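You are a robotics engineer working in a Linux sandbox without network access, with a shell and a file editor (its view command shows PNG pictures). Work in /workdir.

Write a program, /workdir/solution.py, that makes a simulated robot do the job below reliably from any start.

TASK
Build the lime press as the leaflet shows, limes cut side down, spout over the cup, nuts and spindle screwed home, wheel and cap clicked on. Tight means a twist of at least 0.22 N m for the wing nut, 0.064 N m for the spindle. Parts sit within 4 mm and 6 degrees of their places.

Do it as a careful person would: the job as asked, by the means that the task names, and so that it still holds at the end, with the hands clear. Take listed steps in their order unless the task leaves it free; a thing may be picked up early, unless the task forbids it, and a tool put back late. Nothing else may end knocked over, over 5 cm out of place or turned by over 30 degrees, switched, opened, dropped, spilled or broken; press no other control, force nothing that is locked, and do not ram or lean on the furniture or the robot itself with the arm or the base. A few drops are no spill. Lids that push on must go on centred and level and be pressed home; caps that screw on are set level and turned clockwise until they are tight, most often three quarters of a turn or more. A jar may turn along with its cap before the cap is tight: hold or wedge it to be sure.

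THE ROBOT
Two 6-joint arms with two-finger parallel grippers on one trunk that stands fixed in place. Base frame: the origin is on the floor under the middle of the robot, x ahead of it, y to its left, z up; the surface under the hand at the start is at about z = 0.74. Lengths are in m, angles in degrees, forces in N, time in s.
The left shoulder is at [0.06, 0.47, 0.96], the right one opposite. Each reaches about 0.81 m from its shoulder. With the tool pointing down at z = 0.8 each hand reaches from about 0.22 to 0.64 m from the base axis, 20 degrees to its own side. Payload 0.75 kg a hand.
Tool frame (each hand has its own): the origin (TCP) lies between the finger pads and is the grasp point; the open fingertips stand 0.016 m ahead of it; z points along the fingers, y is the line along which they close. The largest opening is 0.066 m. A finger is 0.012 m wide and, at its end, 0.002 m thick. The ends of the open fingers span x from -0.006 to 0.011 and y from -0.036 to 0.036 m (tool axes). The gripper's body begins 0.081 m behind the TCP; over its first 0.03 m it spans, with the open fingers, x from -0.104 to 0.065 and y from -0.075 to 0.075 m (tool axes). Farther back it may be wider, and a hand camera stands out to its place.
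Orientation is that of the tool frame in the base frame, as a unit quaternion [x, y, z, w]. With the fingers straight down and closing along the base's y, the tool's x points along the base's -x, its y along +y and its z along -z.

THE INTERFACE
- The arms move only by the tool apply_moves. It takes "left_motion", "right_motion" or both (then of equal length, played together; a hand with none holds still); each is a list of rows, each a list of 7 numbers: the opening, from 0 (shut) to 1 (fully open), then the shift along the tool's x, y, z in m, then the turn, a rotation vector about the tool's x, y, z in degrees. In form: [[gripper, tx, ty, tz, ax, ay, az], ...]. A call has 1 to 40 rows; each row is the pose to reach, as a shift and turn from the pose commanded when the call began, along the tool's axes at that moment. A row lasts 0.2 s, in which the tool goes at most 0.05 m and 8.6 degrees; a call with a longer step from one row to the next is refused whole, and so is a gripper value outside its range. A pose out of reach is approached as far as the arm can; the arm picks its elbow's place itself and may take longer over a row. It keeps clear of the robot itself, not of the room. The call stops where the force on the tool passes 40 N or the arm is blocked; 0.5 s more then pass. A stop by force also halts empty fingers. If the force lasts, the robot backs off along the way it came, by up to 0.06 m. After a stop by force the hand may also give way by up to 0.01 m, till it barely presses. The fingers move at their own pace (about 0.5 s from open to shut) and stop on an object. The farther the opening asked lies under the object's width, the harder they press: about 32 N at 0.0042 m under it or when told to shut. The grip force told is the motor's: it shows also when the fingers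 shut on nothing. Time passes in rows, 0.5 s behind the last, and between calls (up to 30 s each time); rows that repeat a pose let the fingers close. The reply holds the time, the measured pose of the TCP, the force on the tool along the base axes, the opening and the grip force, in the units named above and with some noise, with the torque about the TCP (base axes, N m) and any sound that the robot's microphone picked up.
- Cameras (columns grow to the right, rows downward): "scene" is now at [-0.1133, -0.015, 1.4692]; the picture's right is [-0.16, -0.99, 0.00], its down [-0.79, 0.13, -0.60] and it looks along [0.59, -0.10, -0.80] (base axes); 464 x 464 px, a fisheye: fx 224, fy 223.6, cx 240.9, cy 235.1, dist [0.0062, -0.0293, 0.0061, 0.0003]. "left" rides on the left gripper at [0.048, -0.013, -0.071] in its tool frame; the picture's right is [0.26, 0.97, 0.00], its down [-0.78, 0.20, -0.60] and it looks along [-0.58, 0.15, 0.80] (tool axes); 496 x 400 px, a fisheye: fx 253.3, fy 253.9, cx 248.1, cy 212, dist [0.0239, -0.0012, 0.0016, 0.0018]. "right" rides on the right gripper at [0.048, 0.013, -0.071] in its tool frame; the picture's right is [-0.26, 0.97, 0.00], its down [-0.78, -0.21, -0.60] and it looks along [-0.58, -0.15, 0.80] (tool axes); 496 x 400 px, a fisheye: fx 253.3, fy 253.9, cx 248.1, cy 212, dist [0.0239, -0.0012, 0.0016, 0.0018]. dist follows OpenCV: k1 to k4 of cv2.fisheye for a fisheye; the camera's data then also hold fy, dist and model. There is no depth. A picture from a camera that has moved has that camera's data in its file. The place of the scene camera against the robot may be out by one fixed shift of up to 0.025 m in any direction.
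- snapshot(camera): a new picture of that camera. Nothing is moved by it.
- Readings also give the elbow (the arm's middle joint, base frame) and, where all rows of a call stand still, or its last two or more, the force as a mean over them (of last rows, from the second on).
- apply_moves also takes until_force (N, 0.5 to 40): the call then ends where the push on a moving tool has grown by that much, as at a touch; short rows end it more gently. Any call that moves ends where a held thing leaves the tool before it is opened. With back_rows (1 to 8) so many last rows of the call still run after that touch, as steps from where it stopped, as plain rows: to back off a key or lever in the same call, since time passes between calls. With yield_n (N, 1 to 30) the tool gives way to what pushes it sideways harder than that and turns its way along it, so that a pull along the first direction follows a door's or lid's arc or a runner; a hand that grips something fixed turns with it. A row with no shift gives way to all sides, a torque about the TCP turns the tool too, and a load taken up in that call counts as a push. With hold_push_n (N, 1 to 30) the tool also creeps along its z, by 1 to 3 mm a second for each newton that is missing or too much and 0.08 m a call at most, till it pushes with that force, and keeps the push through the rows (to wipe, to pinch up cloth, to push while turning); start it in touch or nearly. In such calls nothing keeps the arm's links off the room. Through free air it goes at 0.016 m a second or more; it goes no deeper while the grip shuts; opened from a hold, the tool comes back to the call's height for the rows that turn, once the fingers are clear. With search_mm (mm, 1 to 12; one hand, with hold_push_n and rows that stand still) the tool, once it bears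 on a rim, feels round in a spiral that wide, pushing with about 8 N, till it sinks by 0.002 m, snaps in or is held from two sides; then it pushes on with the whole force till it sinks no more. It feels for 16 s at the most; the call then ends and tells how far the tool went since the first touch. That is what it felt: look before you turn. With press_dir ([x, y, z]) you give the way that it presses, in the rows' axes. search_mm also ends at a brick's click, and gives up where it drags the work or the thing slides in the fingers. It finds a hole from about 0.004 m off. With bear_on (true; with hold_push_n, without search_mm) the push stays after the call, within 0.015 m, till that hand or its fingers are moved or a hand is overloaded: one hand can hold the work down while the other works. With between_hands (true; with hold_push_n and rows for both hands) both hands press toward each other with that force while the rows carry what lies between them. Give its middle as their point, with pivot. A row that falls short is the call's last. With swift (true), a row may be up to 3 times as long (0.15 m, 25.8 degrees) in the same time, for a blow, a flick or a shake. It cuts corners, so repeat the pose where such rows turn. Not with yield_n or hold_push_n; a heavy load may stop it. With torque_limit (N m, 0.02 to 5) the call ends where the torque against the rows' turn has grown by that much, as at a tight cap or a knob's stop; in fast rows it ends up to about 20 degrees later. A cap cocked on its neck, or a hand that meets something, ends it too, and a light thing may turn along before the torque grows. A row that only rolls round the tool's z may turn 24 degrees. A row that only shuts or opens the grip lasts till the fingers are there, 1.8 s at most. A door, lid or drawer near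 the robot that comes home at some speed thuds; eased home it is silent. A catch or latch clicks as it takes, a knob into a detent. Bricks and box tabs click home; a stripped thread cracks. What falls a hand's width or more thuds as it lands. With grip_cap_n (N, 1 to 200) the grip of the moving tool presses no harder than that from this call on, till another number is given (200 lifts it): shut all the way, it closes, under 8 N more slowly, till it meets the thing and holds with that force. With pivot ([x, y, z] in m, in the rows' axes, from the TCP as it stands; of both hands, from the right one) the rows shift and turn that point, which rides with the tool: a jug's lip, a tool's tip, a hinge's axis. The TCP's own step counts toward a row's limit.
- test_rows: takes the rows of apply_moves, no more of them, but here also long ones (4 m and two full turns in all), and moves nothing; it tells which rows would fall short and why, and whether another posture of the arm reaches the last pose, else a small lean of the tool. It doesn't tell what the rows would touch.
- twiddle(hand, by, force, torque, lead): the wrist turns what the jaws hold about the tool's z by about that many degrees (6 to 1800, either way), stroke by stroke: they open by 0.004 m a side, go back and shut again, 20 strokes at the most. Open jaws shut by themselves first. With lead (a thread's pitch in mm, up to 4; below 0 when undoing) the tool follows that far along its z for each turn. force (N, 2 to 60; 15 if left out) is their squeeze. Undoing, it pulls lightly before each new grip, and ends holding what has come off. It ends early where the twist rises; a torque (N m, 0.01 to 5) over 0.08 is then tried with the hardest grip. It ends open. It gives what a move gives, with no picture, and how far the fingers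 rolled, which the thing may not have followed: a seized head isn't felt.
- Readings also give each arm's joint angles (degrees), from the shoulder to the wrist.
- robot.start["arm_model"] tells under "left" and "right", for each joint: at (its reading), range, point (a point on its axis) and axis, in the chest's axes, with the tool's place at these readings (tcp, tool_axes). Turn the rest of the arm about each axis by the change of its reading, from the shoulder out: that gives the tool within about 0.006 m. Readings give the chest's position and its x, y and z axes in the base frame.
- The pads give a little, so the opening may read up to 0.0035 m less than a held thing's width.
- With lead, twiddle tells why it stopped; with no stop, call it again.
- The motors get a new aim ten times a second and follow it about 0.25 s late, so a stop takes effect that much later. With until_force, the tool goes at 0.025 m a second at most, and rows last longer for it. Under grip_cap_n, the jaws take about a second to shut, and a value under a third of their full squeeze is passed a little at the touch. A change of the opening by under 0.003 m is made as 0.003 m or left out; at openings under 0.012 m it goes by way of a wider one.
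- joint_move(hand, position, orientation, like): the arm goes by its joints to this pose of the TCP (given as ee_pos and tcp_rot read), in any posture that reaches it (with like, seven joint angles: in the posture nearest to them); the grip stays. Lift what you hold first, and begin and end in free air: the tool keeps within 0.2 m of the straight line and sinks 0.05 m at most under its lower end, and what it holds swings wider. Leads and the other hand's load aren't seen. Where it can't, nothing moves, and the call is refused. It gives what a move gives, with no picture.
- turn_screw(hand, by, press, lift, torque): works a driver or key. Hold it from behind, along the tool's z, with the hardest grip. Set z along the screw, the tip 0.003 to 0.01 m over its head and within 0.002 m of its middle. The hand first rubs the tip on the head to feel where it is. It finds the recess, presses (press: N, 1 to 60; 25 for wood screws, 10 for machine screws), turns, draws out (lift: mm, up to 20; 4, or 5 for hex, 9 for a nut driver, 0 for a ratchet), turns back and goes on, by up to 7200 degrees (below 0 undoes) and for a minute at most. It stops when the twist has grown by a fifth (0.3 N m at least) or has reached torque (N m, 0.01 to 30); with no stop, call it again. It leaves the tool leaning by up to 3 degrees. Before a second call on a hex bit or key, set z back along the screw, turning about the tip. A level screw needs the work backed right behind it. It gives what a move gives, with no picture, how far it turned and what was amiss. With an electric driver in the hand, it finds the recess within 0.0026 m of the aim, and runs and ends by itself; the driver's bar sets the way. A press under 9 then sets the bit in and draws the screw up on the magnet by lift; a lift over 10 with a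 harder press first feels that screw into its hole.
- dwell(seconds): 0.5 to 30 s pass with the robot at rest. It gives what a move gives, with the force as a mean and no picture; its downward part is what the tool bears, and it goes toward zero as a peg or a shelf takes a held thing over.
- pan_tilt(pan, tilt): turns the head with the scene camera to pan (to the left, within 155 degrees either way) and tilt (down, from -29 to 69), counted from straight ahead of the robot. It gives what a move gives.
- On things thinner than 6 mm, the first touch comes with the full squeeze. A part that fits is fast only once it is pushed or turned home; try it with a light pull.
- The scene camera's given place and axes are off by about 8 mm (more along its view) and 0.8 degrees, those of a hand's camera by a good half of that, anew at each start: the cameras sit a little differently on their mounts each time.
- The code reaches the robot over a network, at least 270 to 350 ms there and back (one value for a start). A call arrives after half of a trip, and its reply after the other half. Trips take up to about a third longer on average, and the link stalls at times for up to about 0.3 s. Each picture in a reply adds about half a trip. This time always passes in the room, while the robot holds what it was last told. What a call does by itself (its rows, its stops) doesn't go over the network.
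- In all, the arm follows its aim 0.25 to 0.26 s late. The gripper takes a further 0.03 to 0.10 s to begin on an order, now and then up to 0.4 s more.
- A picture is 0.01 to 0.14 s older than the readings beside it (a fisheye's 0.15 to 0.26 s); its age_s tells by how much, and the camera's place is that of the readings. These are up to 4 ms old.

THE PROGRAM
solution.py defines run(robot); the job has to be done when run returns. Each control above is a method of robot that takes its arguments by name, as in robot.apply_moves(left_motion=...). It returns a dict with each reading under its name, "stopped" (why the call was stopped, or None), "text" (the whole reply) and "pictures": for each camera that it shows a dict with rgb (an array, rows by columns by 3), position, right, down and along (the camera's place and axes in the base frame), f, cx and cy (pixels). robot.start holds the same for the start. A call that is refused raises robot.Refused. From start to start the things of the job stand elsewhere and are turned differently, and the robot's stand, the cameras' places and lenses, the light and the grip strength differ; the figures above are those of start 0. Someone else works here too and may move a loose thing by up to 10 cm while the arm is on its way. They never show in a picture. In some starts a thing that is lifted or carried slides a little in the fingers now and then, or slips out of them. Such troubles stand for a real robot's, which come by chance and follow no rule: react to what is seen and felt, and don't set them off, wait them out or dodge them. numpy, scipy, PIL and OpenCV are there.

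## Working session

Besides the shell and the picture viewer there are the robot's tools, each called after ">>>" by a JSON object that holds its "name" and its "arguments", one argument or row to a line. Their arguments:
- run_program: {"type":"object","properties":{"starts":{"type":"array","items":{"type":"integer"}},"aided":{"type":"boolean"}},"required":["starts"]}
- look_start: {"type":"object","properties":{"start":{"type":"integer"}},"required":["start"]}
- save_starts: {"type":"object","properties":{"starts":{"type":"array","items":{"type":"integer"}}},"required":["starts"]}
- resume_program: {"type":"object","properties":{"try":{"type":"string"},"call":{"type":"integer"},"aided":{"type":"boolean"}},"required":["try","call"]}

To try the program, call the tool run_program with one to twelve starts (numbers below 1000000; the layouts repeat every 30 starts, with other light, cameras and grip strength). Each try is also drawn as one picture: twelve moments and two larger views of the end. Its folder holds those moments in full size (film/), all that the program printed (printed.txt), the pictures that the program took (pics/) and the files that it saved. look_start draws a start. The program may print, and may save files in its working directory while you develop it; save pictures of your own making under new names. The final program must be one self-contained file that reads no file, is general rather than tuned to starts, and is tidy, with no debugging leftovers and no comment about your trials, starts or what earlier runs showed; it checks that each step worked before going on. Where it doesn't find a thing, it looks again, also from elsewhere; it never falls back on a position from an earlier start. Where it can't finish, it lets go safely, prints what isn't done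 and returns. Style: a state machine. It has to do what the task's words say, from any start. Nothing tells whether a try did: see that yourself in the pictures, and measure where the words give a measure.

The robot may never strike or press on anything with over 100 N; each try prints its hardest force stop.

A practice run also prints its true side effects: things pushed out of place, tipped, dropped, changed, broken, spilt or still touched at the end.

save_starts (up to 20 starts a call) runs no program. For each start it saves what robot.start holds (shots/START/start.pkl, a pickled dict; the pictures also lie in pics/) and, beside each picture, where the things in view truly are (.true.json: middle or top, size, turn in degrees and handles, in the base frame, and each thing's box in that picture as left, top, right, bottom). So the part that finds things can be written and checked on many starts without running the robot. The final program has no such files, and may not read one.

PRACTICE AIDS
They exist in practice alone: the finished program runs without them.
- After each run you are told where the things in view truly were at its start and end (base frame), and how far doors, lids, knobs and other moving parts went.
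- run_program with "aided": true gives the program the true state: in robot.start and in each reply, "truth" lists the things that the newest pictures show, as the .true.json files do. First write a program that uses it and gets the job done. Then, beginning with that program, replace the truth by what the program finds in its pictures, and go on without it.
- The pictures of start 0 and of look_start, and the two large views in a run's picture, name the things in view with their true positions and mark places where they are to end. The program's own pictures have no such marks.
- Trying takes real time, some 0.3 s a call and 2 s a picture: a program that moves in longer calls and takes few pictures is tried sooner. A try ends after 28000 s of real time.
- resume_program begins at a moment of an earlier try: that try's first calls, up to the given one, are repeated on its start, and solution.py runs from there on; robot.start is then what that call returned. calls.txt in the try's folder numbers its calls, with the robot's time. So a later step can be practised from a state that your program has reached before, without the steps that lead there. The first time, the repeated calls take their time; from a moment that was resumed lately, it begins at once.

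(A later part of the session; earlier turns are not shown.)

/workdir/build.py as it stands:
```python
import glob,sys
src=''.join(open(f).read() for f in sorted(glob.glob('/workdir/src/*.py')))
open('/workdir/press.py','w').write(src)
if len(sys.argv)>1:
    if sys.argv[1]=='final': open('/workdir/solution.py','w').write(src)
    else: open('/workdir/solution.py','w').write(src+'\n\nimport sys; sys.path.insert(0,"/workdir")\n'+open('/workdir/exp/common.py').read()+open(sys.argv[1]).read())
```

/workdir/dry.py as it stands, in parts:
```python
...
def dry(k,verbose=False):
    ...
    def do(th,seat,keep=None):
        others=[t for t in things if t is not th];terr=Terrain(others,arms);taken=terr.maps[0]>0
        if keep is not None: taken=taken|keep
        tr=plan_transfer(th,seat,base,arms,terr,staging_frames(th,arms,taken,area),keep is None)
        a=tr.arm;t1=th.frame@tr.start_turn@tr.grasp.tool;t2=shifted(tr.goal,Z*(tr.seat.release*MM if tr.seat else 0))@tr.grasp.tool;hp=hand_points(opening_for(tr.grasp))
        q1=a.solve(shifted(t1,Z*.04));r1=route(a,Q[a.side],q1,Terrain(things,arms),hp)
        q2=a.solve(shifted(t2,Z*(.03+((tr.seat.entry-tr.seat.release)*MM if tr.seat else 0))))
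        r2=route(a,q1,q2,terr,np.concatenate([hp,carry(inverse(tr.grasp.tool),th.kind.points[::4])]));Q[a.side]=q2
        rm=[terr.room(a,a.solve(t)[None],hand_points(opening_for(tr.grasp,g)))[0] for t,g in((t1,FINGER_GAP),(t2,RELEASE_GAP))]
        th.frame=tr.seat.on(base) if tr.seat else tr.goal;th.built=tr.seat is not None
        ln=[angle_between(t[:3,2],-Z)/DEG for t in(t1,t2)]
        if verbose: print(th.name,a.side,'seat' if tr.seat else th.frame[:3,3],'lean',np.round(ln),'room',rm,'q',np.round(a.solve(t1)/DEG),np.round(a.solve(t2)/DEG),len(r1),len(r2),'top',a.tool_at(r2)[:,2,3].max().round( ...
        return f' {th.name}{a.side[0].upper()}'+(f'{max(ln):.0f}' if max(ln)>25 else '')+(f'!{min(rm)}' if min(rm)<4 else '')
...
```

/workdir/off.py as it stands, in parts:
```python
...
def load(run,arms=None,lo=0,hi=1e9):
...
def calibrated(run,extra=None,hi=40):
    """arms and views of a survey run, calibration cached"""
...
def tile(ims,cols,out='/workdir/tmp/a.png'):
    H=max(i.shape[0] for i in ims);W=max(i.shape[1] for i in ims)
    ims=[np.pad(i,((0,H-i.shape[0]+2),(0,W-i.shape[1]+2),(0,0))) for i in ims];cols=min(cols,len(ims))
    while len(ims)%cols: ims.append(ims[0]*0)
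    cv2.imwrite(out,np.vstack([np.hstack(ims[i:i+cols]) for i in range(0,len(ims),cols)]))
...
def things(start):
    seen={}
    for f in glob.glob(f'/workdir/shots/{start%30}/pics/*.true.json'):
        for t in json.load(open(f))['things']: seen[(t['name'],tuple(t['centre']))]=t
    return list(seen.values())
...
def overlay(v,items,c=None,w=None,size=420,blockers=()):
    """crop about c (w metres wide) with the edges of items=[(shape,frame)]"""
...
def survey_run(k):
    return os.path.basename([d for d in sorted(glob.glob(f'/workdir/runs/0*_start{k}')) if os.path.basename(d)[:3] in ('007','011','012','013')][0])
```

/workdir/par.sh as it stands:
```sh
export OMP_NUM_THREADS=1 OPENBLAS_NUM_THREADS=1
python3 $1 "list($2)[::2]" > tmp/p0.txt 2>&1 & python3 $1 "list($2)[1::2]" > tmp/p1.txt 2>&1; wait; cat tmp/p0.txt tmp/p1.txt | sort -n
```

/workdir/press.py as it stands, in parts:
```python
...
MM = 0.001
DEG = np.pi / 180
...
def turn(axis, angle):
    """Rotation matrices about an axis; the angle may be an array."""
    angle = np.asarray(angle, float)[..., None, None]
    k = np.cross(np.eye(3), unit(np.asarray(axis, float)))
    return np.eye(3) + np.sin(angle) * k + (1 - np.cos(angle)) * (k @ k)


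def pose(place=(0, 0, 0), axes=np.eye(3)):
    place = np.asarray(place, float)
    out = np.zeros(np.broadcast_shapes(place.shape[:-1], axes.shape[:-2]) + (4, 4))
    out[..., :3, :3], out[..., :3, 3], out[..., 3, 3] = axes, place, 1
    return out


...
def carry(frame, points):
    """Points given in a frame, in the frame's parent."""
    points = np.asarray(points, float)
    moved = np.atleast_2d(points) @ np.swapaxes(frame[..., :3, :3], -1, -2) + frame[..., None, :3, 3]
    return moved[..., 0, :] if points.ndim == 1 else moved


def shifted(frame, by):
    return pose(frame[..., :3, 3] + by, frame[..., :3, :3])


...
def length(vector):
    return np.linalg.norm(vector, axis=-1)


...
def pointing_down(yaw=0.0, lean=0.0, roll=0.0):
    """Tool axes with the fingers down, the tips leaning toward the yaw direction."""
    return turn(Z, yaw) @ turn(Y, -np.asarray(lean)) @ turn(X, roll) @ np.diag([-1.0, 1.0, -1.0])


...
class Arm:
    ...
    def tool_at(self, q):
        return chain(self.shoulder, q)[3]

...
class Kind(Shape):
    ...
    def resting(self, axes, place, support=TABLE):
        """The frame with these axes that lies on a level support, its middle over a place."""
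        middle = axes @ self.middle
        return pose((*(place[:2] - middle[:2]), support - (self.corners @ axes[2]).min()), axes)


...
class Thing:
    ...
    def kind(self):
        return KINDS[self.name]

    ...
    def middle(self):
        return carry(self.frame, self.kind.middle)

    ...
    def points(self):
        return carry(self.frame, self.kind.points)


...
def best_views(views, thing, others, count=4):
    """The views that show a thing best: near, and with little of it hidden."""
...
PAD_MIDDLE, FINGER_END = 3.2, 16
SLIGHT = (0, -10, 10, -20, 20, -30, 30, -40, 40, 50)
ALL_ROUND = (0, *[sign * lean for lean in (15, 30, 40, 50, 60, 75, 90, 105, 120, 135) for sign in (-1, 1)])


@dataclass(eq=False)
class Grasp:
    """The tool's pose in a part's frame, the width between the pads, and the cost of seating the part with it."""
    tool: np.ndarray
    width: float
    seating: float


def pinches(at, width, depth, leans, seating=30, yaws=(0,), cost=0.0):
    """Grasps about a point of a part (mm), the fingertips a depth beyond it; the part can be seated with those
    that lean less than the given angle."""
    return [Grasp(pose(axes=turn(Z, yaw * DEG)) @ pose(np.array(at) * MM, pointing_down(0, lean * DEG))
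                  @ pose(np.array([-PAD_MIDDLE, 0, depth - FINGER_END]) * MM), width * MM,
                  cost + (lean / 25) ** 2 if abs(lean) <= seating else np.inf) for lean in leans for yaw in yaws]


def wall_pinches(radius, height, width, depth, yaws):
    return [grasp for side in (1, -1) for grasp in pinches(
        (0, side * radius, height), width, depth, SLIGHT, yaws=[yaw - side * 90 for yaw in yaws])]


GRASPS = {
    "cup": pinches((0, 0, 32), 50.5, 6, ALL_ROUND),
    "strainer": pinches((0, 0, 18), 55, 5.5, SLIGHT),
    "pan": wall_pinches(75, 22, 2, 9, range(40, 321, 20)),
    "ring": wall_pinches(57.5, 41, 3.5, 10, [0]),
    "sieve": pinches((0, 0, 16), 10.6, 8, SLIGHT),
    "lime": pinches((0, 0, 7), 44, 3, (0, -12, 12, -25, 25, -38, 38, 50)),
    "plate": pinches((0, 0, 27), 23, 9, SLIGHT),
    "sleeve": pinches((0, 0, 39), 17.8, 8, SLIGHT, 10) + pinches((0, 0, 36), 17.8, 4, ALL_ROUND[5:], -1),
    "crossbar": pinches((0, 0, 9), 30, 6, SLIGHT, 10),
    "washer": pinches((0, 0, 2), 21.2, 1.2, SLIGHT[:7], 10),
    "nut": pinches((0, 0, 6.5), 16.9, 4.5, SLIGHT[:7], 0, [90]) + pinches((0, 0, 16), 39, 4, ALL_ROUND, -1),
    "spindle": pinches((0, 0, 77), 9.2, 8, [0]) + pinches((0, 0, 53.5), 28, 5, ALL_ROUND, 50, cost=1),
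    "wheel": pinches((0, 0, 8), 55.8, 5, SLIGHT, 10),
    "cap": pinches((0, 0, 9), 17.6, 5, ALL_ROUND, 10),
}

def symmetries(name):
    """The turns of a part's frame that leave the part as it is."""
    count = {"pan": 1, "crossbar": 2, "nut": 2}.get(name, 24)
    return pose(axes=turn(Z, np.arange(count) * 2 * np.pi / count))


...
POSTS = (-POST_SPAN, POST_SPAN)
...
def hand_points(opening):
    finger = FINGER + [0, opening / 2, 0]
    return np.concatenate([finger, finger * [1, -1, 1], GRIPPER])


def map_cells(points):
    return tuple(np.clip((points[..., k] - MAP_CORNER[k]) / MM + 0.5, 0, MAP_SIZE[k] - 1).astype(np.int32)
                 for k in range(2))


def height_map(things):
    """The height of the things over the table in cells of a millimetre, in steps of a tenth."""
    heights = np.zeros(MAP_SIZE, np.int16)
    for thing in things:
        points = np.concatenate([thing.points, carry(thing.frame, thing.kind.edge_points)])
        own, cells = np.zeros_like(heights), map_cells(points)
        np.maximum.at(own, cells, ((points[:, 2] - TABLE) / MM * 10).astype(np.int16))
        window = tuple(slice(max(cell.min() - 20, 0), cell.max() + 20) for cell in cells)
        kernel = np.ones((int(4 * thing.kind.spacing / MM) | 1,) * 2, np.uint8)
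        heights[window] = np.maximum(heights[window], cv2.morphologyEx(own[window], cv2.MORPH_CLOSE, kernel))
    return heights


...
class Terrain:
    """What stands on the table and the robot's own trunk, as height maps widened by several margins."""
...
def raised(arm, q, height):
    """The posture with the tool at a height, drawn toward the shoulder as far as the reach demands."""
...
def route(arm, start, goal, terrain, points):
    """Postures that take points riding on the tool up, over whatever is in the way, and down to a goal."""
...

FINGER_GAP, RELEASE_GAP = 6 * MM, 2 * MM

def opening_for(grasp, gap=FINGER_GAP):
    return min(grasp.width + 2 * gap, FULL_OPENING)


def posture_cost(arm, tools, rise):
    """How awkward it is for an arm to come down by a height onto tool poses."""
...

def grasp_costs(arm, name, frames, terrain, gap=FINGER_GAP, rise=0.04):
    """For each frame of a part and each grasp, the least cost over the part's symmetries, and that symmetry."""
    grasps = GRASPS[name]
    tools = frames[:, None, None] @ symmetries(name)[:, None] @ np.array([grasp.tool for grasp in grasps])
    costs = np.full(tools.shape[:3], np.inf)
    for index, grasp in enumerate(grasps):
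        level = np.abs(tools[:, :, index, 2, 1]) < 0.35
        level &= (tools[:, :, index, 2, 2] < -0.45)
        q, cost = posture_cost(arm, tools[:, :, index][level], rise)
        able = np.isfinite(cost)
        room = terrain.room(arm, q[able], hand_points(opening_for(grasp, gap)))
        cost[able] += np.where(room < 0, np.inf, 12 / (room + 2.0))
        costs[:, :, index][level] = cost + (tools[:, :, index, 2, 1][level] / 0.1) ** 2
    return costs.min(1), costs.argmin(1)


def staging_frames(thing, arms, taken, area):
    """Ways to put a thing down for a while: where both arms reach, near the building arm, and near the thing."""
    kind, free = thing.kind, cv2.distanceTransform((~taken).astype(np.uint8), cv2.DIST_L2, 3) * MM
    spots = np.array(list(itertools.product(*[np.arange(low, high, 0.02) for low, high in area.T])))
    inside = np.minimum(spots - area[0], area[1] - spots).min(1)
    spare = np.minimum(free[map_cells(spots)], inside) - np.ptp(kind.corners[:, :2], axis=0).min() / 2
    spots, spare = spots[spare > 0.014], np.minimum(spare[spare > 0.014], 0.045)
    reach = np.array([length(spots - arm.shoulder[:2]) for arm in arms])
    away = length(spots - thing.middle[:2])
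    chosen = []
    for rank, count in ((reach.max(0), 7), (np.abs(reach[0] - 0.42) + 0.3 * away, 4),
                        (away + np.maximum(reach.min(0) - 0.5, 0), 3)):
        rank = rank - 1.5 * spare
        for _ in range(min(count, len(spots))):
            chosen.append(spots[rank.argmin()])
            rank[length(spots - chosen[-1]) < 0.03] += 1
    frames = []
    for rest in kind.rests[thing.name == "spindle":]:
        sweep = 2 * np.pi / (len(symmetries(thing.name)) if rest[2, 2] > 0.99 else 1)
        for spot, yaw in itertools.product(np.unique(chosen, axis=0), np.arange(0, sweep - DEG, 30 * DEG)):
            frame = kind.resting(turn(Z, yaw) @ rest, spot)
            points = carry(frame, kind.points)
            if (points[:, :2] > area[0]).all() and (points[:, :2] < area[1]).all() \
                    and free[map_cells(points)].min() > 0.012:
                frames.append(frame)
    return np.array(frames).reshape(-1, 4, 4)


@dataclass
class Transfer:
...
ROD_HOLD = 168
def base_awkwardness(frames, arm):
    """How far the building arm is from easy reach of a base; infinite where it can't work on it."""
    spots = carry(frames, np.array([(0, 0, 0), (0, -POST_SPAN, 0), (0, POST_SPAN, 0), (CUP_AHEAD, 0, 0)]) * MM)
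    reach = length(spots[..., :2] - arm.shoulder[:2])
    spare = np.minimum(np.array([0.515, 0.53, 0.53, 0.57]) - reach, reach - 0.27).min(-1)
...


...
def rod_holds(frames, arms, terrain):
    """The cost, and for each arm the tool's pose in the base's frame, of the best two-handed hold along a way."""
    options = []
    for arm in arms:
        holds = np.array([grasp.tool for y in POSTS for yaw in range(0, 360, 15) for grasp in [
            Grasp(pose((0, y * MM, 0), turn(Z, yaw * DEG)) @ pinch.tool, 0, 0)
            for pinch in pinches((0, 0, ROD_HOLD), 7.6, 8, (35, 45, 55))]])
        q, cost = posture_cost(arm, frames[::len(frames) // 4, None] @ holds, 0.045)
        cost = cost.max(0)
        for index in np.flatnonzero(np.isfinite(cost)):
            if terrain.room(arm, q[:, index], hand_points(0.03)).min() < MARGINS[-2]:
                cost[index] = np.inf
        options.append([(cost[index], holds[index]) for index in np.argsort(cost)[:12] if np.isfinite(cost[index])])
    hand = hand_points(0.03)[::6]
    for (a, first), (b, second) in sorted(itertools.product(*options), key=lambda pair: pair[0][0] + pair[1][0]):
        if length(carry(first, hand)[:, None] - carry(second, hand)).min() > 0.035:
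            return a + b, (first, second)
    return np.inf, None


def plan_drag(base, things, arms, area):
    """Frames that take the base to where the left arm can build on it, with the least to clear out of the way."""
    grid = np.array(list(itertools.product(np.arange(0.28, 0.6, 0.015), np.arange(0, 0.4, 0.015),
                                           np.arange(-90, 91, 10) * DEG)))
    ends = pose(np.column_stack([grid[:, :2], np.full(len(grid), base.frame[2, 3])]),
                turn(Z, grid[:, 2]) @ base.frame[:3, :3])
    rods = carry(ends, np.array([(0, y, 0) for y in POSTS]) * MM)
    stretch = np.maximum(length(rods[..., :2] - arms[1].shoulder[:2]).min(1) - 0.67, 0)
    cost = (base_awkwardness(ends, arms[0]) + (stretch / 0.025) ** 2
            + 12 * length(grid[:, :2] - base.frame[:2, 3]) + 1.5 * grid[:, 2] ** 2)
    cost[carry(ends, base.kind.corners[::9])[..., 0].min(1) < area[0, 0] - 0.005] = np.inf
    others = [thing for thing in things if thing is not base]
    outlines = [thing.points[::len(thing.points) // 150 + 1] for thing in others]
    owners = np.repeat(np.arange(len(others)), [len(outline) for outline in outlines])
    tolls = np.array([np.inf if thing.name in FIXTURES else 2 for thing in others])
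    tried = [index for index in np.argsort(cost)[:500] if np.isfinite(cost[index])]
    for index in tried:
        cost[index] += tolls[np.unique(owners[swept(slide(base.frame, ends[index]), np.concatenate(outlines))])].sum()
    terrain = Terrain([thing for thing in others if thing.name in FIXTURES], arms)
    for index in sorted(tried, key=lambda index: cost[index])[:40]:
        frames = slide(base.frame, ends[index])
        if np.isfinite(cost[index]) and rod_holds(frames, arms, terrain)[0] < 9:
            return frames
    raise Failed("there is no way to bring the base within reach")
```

View /workdir/tmp/a.png

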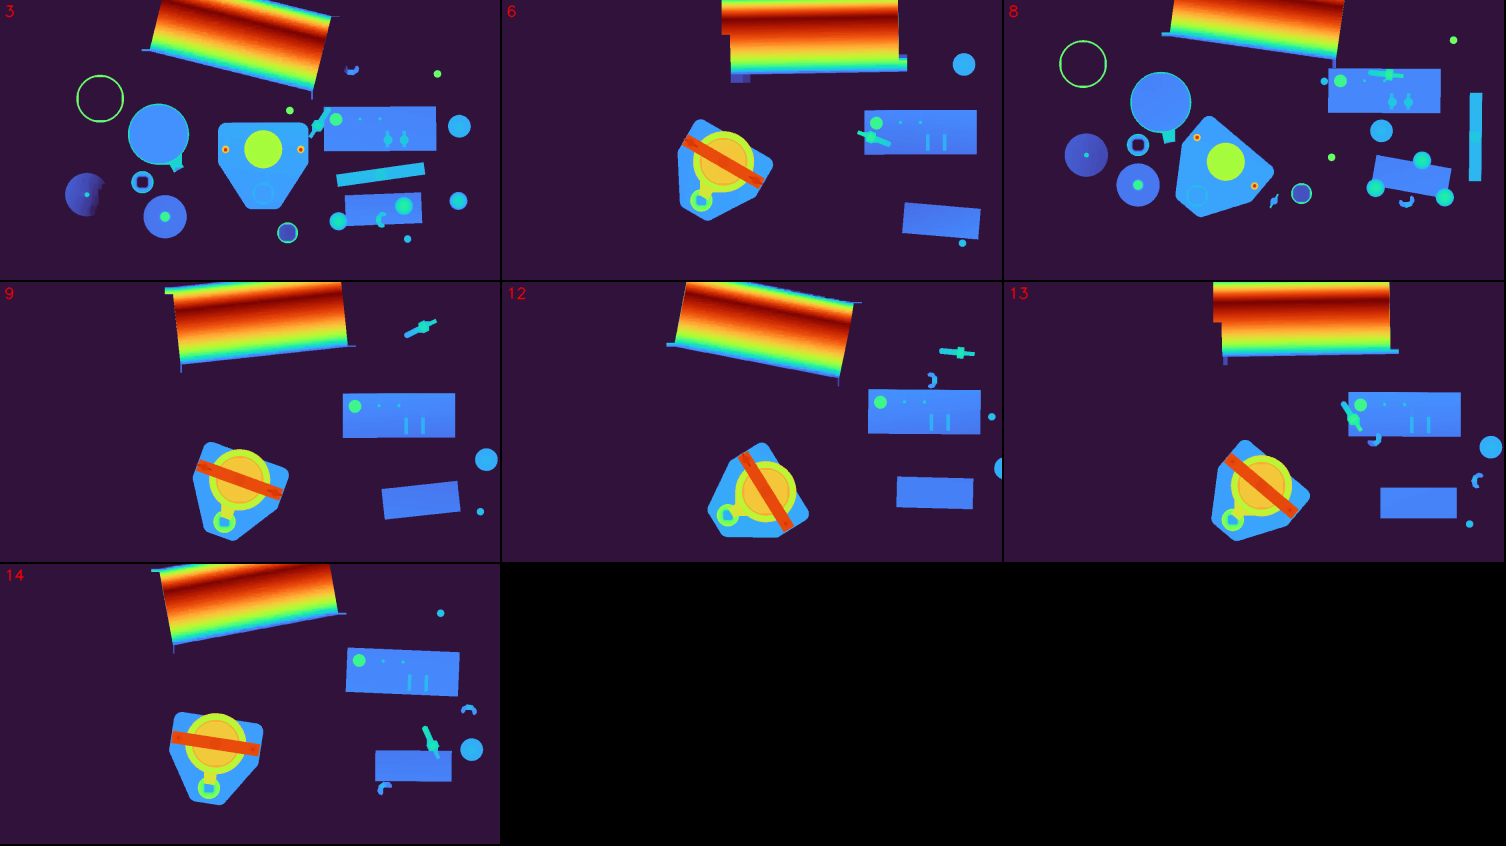

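```bash
cd /workdir; python3 - <<'EOF'
s=open('src/60_plan.py').read()
s=s.replace("max(cell.min() - 20, 0), cell.max() + 20)","max(cell.min() - 35, 0), cell.max() + 35)").replace("int(4 * thing.kind.spacing / MM) | 1","int(3 * thing.kind.spacing / MM) | 1")
old=s[s.index('def grasp_costs'):s.index('def staging_frames')]
new='''def grasp_costs(arm, name, frames, terrain, gap=TIGHT_GAP, rise=0.04):
    """For each frame of a part and each grasp, the least cost over the part's symmetries, and that symmetry."""
    grasps = GRASPS[name]
    tools = frames[:, None, None] @ symmetries(name)[:, None] @ np.array([grasp.tool for grasp in grasps])
    costs = np.full(tools.shape[:3], np.inf)
    slant = np.abs(tools[..., 2, 1])
    usable = (tools[..., 2, 2] < -0.45) & (slant < np.where(np.arange(len(frames)) == 0, 0.75, 0.1)[:, None, None])
    for index, grasp in enumerate(grasps):
        chosen = usable[:, :, index]
        q, cost = posture_cost(arm, tools[:, :, index][chosen], rise)
        able = np.isfinite(cost)
        room = terrain.room(arm, q[able], hand_points(opening_for(grasp, gap)))
        cost[able] += np.where(room < 0, np.inf, 16 / (room + 2.0))
        costs[:, :, index][chosen] = cost + grasp.cost + (slant[:, :, index][chosen] / 0.3) ** 2
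    return costs.min(1), costs.argmin(1)


'''
s=s.replace(old,new)
s=s.replace("FINGER_GAP, RELEASE_GAP = 6 * MM, 2 * MM","FINGER_GAP, TIGHT_GAP, RELEASE_GAP = 7 * MM, 3.5 * MM, 2 * MM")
s=s.replace('''        holds = np.array([grasp.tool for y in POSTS for yaw in range(0, 360, 15) for grasp in [
            Grasp(pose((0, y * MM, 0), turn(Z, yaw * DEG)) @ pinch.tool, 0, 0)
            for pinch in pinches((0, 0, ROD_HOLD), 7.6, 8, (35, 45, 55))]])
''','''        holds = np.array([pose((0, y * MM, 0)) @ grasp.tool for y in POSTS
                          for grasp in pinches((0, 0, ROD_HOLD), 7.6, 8, (35, 45, 55), yaws=range(0, 360, 15))])
''')
s=s.replace('''    cost = (base_awkwardness(ends, arms[0]) + (stretch / 0.025) ** 2
''','''    crowding = np.maximum(0.08 - rods[..., 1].min(1), 0)
    cost = (base_awkwardness(ends, arms[0]) + (stretch / 0.025) ** 2 + (crowding / 0.025) ** 2
''')
open('src/60_plan.py','w').write(s)
s=open('src/55_grasps.py').read()
old=s[s.index('SLIGHT ='):s.index('def symmetries')]
new='''SLIGHT = (0, -10, 10, -20, 20, -30, 30, -40, 40, 50)
SIDEWAYS = tuple(sign * lean for lean in (50, 70, 90, 110, 130) for sign in (-1, 1))
ALL_ROUND = (0, -15, 15, -30, 30, -40, 40, -60, 60, *SIDEWAYS)


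@dataclass(eq=False)
class Grasp:
    """The tool's pose in a part's frame, the width between the pads, the cost of using the grasp at all and the
    cost of seating the part with it."""
    tool: np.ndarray
    width: float
    cost: float
    seating: float


def pinches(at, width, depth, leans, seating=30, yaws=(0,), cost=0.0, roll=0):
    """Grasps about a point of a part (mm), the fingertips a depth beyond it; the part can be seated with those
    that lean no more than the given angle."""
    return [Grasp(pose(axes=turn(Z, yaw * DEG))
                  @ pose(np.array(at) * MM, turn(Y, roll * DEG) @ turn(Z, np.sign(roll) * np.pi / 2)
                         @ pointing_down(0, lean * DEG))
                  @ pose(np.array([-PAD_MIDDLE, 0, depth - FINGER_END]) * MM),
                  width * MM, cost, (lean / 25) ** 2 if abs(lean) <= seating else np.inf)
            for lean in leans for yaw in yaws]


def wall_pinches(radius, height, width, depth, yaws):
    return [grasp for side in (1, -1) for grasp in pinches(
        (0, side * radius, height), width, depth, SLIGHT, yaws=[yaw - side * 90 for yaw in yaws])]


def end_pinches(height, depth):
    """Grasps of a lying part by its two end faces."""
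    flipped = pose(axes=turn(Z, np.pi))
    grasps = pinches((0, 0, height / 2), height, depth, (0, -20, 20, -40, 40), -1, cost=1, roll=90)
    return grasps + [Grasp(grasp.tool @ pose((PAD_MIDDLE * MM, 0, 0)) @ flipped @ pose((-PAD_MIDDLE * MM, 0, 0)),
                           grasp.width, grasp.cost, np.inf) for grasp in grasps]


GRASPS = {
    "cup": pinches((0, 0, 32), 50.5, 6, ALL_ROUND),
    "strainer": pinches((0, 0, 18), 55, 5.5, SLIGHT),
    "pan": wall_pinches(75, 22, 2, 9, range(40, 321, 20)),
    "ring": wall_pinches(57.5, 41, 3.5, 10, [0]),
    "sieve": pinches((0, 0, 16), 10.6, 8, SLIGHT),
    "lime": pinches((0, 0, 7), 44, 3, (0, -12, 12, -25, 25, -38, 38, 50)),
    "plate": pinches((0, 0, 27), 23, 9, SLIGHT),
    "sleeve": (pinches((0, 0, 39), 17.8, 8, SLIGHT, 10) + pinches((0, 0, 36), 17.8, 4, ALL_ROUND[5:], -1)
               + pinches((0, 0, 14), 17.8, 4, SIDEWAYS, -1) + end_pinches(50, 6)),
    "crossbar": pinches((0, 0, 9), 30, 6, SLIGHT, 10),
    "washer": pinches((0, 0, 2), 21.2, 1.2, SLIGHT[:7], 10),
    "nut": (pinches((0, 0, 6.5), 16.9, 4.5, SLIGHT[:7], 0, [90]) + pinches((0, 0, 16), 39, 4, ALL_ROUND, -1)
            + end_pinches(11.3, 5)),
    "spindle": (pinches((0, 0, 77), 9.2, 8, [0]) + pinches((0, 0, 53.5), 28, 5, ALL_ROUND[3:], 50)
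                + pinches((0, 0, 76), 9.2, 5, SIDEWAYS, -1, cost=1.5)
                + pinches((0, 0, 30), 13.8, 5, SIDEWAYS, -1, cost=1) + pinches((0, 0, 12), 13.8, 4, SIDEWAYS, -1, cost=2)),
    "wheel": pinches((0, 0, 8), 55.8, 5, SLIGHT, 10),
    "cap": pinches((0, 0, 9), 17.6, 5, ALL_ROUND, 10),
}


'''
s=s.replace(old,new)
open('src/55_grasps.py','w').write(s)
s=open('dry.py').read()
s=s.replace("((t1,FINGER_GAP),","((t1,TIGHT_GAP),").replace("hp=hand_points(opening_for(tr.grasp))","hp=hand_points(opening_for(tr.grasp,TIGHT_GAP))")
open('dry.py','w').write(s)
EOF
python3 build.py; python3 -c "
from press import *
np.set_printoptions(precision=3,suppress=True)
print(end_pinches(11.3,5)[0].tool,end_pinches(11.3,5)[5].tool)"; timeout 575 bash par.sh dry.py "[3,6,8,9,12,13,14,16,17,18,19,20,21,22]" 
```

```text
[[-0.    -0.    -1.     0.011]
 [-1.     0.     0.     0.003]
 [ 0.     1.    -0.     0.006]
 [ 0.     0.     0.     1.   ]] [[ 0.     0.    -1.     0.011]
 [ 1.    -0.     0.    -0.003]
 [-0.    -1.    -0.     0.006]
 [ 0.     0.     0.     1.   ]]


                                                                                                                                                                                                              ~~~~~~~~~~~~~~~~~~~~~~~~~~~~~~~~~~~~~^^
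         ~~~^^^^^^^^^^^^^^
    line+=f' [at {th.frame[:3,3].round(3)} axis {th.frame[:3,2].round(2)} y {th.frame[:3,1].round(2)} pick {[grasp_costs(a,th.name,th.frame[None],terr)[0].min().round(1) for a in arms]} staging {len(st)} {[grasp_costs(a,th.name,st,terr)[0].min().round(1) for a in arms]}]'.replace('np.float64','')
    raise Failed(f"no hand can bring the {name} to its place")
    return umr_minimum(a, axis, None, out, keepdims, initial, where)
    s=do(th,seat);n+=1
    tr=plan_transfer(th,seat,base,arms,terr,staging_frames(th,arms,taken,area),keep is None)
    try: dry(k,len(ks)==1)
  File "/workdir/dry.py", line 18, in do
  File "/workdir/dry.py", line 38, in dry
  File "/workdir/dry.py", line 44, in dry
  File "/workdir/dry.py", line 51, in <module>
  File "/workdir/press.py", line 1407, in plan_transfer
During handling of the above exception, another exception occurred:
Traceback (most recent call last):
Traceback (most recent call last):
ValueError: zero-size array to reduction operation minimum which has no identity
press.Failed: no hand can bring the crossbar to its place
3: base [0.48 0.09] -180 -> [0.39 0.15] 150 hold 1.9 awk 0.2 3s | panL strainerL spindleR29 || limeL38!2 limeR limeL25 limeR limeL25!2 sleeveL40 sleeveR FAILED crossbar no hand can bring the crossbar to its place [at [ 0.413 -0.202  0.74 ] axis [-0.02 -0.    1.  ] y [-0.14  0.99  0.  ] pick [(inf), (0.8)] staging 8 [(0.8), (0.8)]] 18 35s
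6: base [ 0.47 -0.01] -180 -> [0.45 0.2 ] 150 hold 1.8 awk 0.3 4s | panL plateL || cupR limeR38 limeL25 limeR limeL25 limeR limeL25 sleeveL31 sleeveR crossbarR washerR washerR nutR nutR50 nutR nutR50 spindleR spindleL45 wheelR30 capR 37 70s
8: base [0.57 0.09] 180 -> [0.45 0.2 ] 140 hold 2.4 awk 0.2 4s | plateL strainerL nutL50 || FAILED cup the left arm has no free way [at [0.366 0.006 0.741] axis [ 0.   -0.01  1.  ] y [-0.08  1.    0.01] pick [(0.9), (1.0)] staging 11 [(0.8), (0.8)]] 3 9s
9: base [0.47 0.04] -180 -> [0.37 0.15] 140 hold 1.9 awk 0.0 3s | plateL strainerL || cupL31 limeL limeL25!2 limeR limeL25 limeR limeL25 sleeveR31 sleeveR crossbarR washerR washerR nutR50 nutR50 spindleR45 spindleL45 wheelR capR 34 43s
12: base [ 0.38 -0.06] 92 -> [0.34 0.12] 112 hold 1.7 awk 0.0 4s | panL plateL strainerL || cupR limeR limeL25 limeR limeL25 limeR limeL25 sleeveR sleeveR crossbarR crossbarL!0 washerR washerR nutR40 nutL50 nutR nutL50 spindleR spindleL50 wheelR capR 38 59s
13: base [0.47 0.04] 180 -> [0.43 0.15] 140 hold 1.9 awk 1.5 4s | panL plateL || cupL31 limeR39 limeL25!2 limeR limeL25 limeR limeL25 sleeveR crossbarR washerR washerR nutR36 nutR50 nutR50 spindleR spindleL45 wheelR capR 34 49s
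14: base [0.55 0.06] -179 -> [0.4  0.21] 171 hold 1.8 awk 0.0 3s | panL plateL strainerL || limeL25!2 limeR limeL25 limeR limeL25!2 sleeveR40 sleeveR crossbarR washerR washerR nutR!0 nutR50 nutR60 spindleR spindleL45 wheelR capR33 35 51s
17: base [0.51 0.08] 178 -> [0.39 0.15] 148 hold 1.9 awk 0.1 4s | strainerL || limeL26!2 limeR limeL25!2 limeR limeL25 sleeveR sleeveR crossbarR washerR washerR nutR nutR50 nutR50 FAILED spindle no hand can bring the spindle to its place [at [0.207 0.089 0.745] axis [ 0.03  1.   -0.07] y [-1.    0.04  0.05] pick [(inf), (inf)] staging 104 [(0.8), (0.8)]] 27 42s
19: base [0.47 0.14] -178 -> [0.42 0.16] 132 hold 1.9 awk 0.2 3s | || limeL!2 limeR limeL25 limeR limeL25 sleeveR sleeveR41 crossbarR washerR washerR nutR39 nutR50 nutR50 spindleR spindleL45 wheelR capR31 32 31s
21: base [0.5  0.05] -176 -> [0.4  0.15] 134 hold 1.9 awk 0.0 2s | plateL || cupL31 limeR limeL25!2 limeR limeL25 limeR limeL25 sleeveR sleeveR crossbarR crossbarL!2 washerR washerR nutR nutL50 nutR60 spindleR51 spindleL45 wheelR30 capR 34 31s
```

```bash
cd /workdir; python3 - <<'EOF'
s=open('src/60_plan.py').read()
old=s[s.index('def staging_frames'):s.index('@dataclass\nclass Transfer')]
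new='''def staging_frames(thing, arms, taken, area):
    """Ways to put a thing down for a while: where both arms reach, near the building arm, and near the thing."""
    kind, taken = thing.kind, taken.copy()
    (x0, x1), (y0, y1) = map_cells(area)
    taken[:x0] = taken[x1:] = taken[:, :y0] = taken[:, y1:] = True
    free = cv2.distanceTransform((~taken).astype(np.uint8), cv2.DIST_L2, 3) * MM
    spots = np.array(list(itertools.product(*[np.arange(low, high, 0.02) for low, high in area.T])))
    shapes = []
    for rest in kind.rests[thing.name == "spindle":]:
        sweep = 2 * np.pi / (len(symmetries(thing.name)) if rest[2, 2] > 0.99 else 1)
        shapes += [kind.resting(turn(Z, yaw) @ rest, np.zeros(2))
                   for yaw in np.arange(0, sweep - DEG, min(sweep / 12, 30 * DEG) if sweep > 1 else 1)]
    shapes, shifts = np.array(shapes), np.column_stack([spots, np.zeros(len(spots))])
    outlines = carry(shapes, kind.points[::len(kind.points) // 120 + 1])
    spare = np.array([free[map_cells(outline + shifts[:, None])].min(1) for outline in outlines])
    roomiest = np.where(spare.max(0) > 0.013, np.minimum(spare.max(0), 0.04), -np.inf)
    reach = np.array([length(spots - arm.shoulder[:2]) for arm in arms])
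    away, chosen = length(spots - thing.middle[:2]), set()
    for rank, count in ((reach.max(0), 7), (np.abs(reach[0] - 0.42) + 0.3 * away, 4),
                        (away + np.maximum(reach.min(0) - 0.5, 0), 3)):
        rank = rank - 1.5 * roomiest
        for _ in range(count):
            chosen.add(index := rank.argmin())
            rank[length(spots - spots[index]) < 0.03] += 1
    frames = [shifted(shape, shifts[index]) for index in chosen for shape in shapes[spare[:, index] > 0.013]]
    return np.array(frames).reshape(-1, 4, 4)


'''
s=s.replace(old,new)
s=s.replace("np.maximum(0.08 - rods[..., 1].min(1), 0)","np.maximum(0.115 - rods[..., 1].min(1), 0)")
open('src/60_plan.py','w').write(s)
s=open('dry.py').read()
s=s.replace("grasp_costs(a,th.name,st,terr)[0].min().round(1)","grasp_costs(a,th.name,st,terr)[0].min(initial=99).round(1)")
s=s.replace("r1=route(a,Q[a.side],q1,Terrain(things,arms),hp)","pickle.dump((Q[a.side],q1,[(t.name,t.frame) for t in things]),open(f'tmp/route{k}.pkl','wb'));r1=route(a,Q[a.side],q1,Terrain(things,arms),hp)")
open('dry.py','w').write(s)
EOF
python3 build.py; python3 dry.py "[8]" | tail -4 | cut -c1-300; python3 - <<'EOF'
import off,det,pickle
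from press import *
arms,V=off.calibrated(off.survey_run(8));a=arms[0]
s,g,T=pickle.load(open('tmp/route8.pkl','rb'));terr=Terrain([Thing(*t) for t in T],arms);hp=hand_points(.06)
print(s/DEG,g/DEG,a.tool_at(s)[:3,3])
for z in (0.8,.85,.9,.95,1.,1.05):
    q=raised(a,s,z);print(z,q/DEG,a.tool_at(q)[:3,3],terr.room(a,q[None],hp),terr.room(a,raised(a,g,z)[None],hp))
ims=[]
for k,n in ((17,'spindle'),(19,'spindle'),(15,'spindle')):
    arms,V=off.calibrated(off.survey_run(k));T=det.things(k);t=[t for t in T if t.name==n][0]
    for v in best_views(V,t,[],4): ims.append(off.overlay(v,[(t.kind,t.frame)],t.middle,.16,300))
arms,V=off.calibrated(off.survey_run(25));print([(t.name,t.middle.round(2).tolist()) for t in det.things(25)])
off.tile(ims,4)
EOF
```

```text
plate left [0.387 0.414 0.74 ] lean [0. 0.] room [np.int64(18), np.int64(18)] q [-22.  24. 118.  -1.  38.  -5.] [-10.  21. 124.   0.  35.   5.] 15 5 top 0.81
strainer left [0.487 0.414 0.74 ] lean [1. 0.] room [np.int64(18), np.int64(18)] q [-38.  30. 107.  -0.  43.   3.] [ -7.  34. 100.   0.  46.  -7.] 13 10 top 0.81
nut left [0.347 0.074 0.74 ] lean [39. 50.] room [np.int64(18), np.int64(18)] q [-30.  52.  77. -32.  78. -39.] [-35.  51.  82. -54.  70. 130.] 16 32 top 0.85
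8: base [0.57 0.09] 180 -> [0.45 0.2 ] 140 hold 2.4 awk 0.2 3s | plateL strainerL nutL50 || FAILED cup the left arm has no free way [at [0.366 0.006 0.741] axis [ 0.   -0.01  1.  ] y [-0.08  1.    0.01] pick [(0.9), (1.0)] staging 9 [(0.8), (0.8)]] 3 7s
[-35.234  47.473  82.91  -52.762  71.49  127.66 ] [-56.753  51.391  53.759   0.283  75.447  -1.463] [0.352 0.079 0.796]
0.8 [-35.234  46.985  82.995 -52.655  71.734 127.322] [0.352 0.079 0.8  ] [-1] [18]
0.85 [-35.234  41.035  83.213 -51.317  75.266 122.613] [0.352 0.079 0.85 ] [-1] [18]
0.9 [-35.234  35.942  81.783 -50.18   79.396 117.436] [0.352 0.079 0.9  ] [4] [18]
0.95 [-35.234  31.842  78.66  -49.377  84.064 111.865] [0.352 0.079 0.95 ] [18] [18]
1.0 [-35.234  28.895  73.718 -49.027  89.223 105.885] [0.352 0.079 1.   ] [18] [18]
1.05 [-35.234  27.317  66.668 -49.26   94.873  99.358] [0.352 0.079 1.05 ] [18] [18]
[('base', [0.44, 0.05, 0.84]), ('leaflet', [0.67, -0.01, 0.88]), ('rack', [0.51, -0.27, 0.76]), ('board', [0.3, -0.32, 0.74]), ('pan', [0.51, 0.25, 0.75]), ('ring', [0.68, 0.4, 0.76]), ('plate', [0.31, 0.27, 0.76]), ('sieve', [0.42, 0.48, 0.75]), ('crossbar', [0.38, -0.26, 0.75]), ('lime', [0.31, -0.51, 0.75]), ('lime', [0.27, -0.32, 0.76]), ('lime', [0.3, -0.26, 0.76]), ('wheel', [0.69, -0.34, 0.75]), ('strainer', [0.26, 0.12, 0.75]), ('cup', [0.27, -0.11, 0.76]), ('sleeve', [0.34, -0.14, 0.77]), ('sleeve', [0.51, -0.47, 0.76]), ('washer', [0.48, -0.33, 0.76]), ('washer', [0.48, -0.29, 0.76]), ('spindle', [0.58, -0.47, 0.75]), ('nut', [0.42, -0.52, 0.75]), ('nut', [0.48, -0.24, 0.76])]
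```

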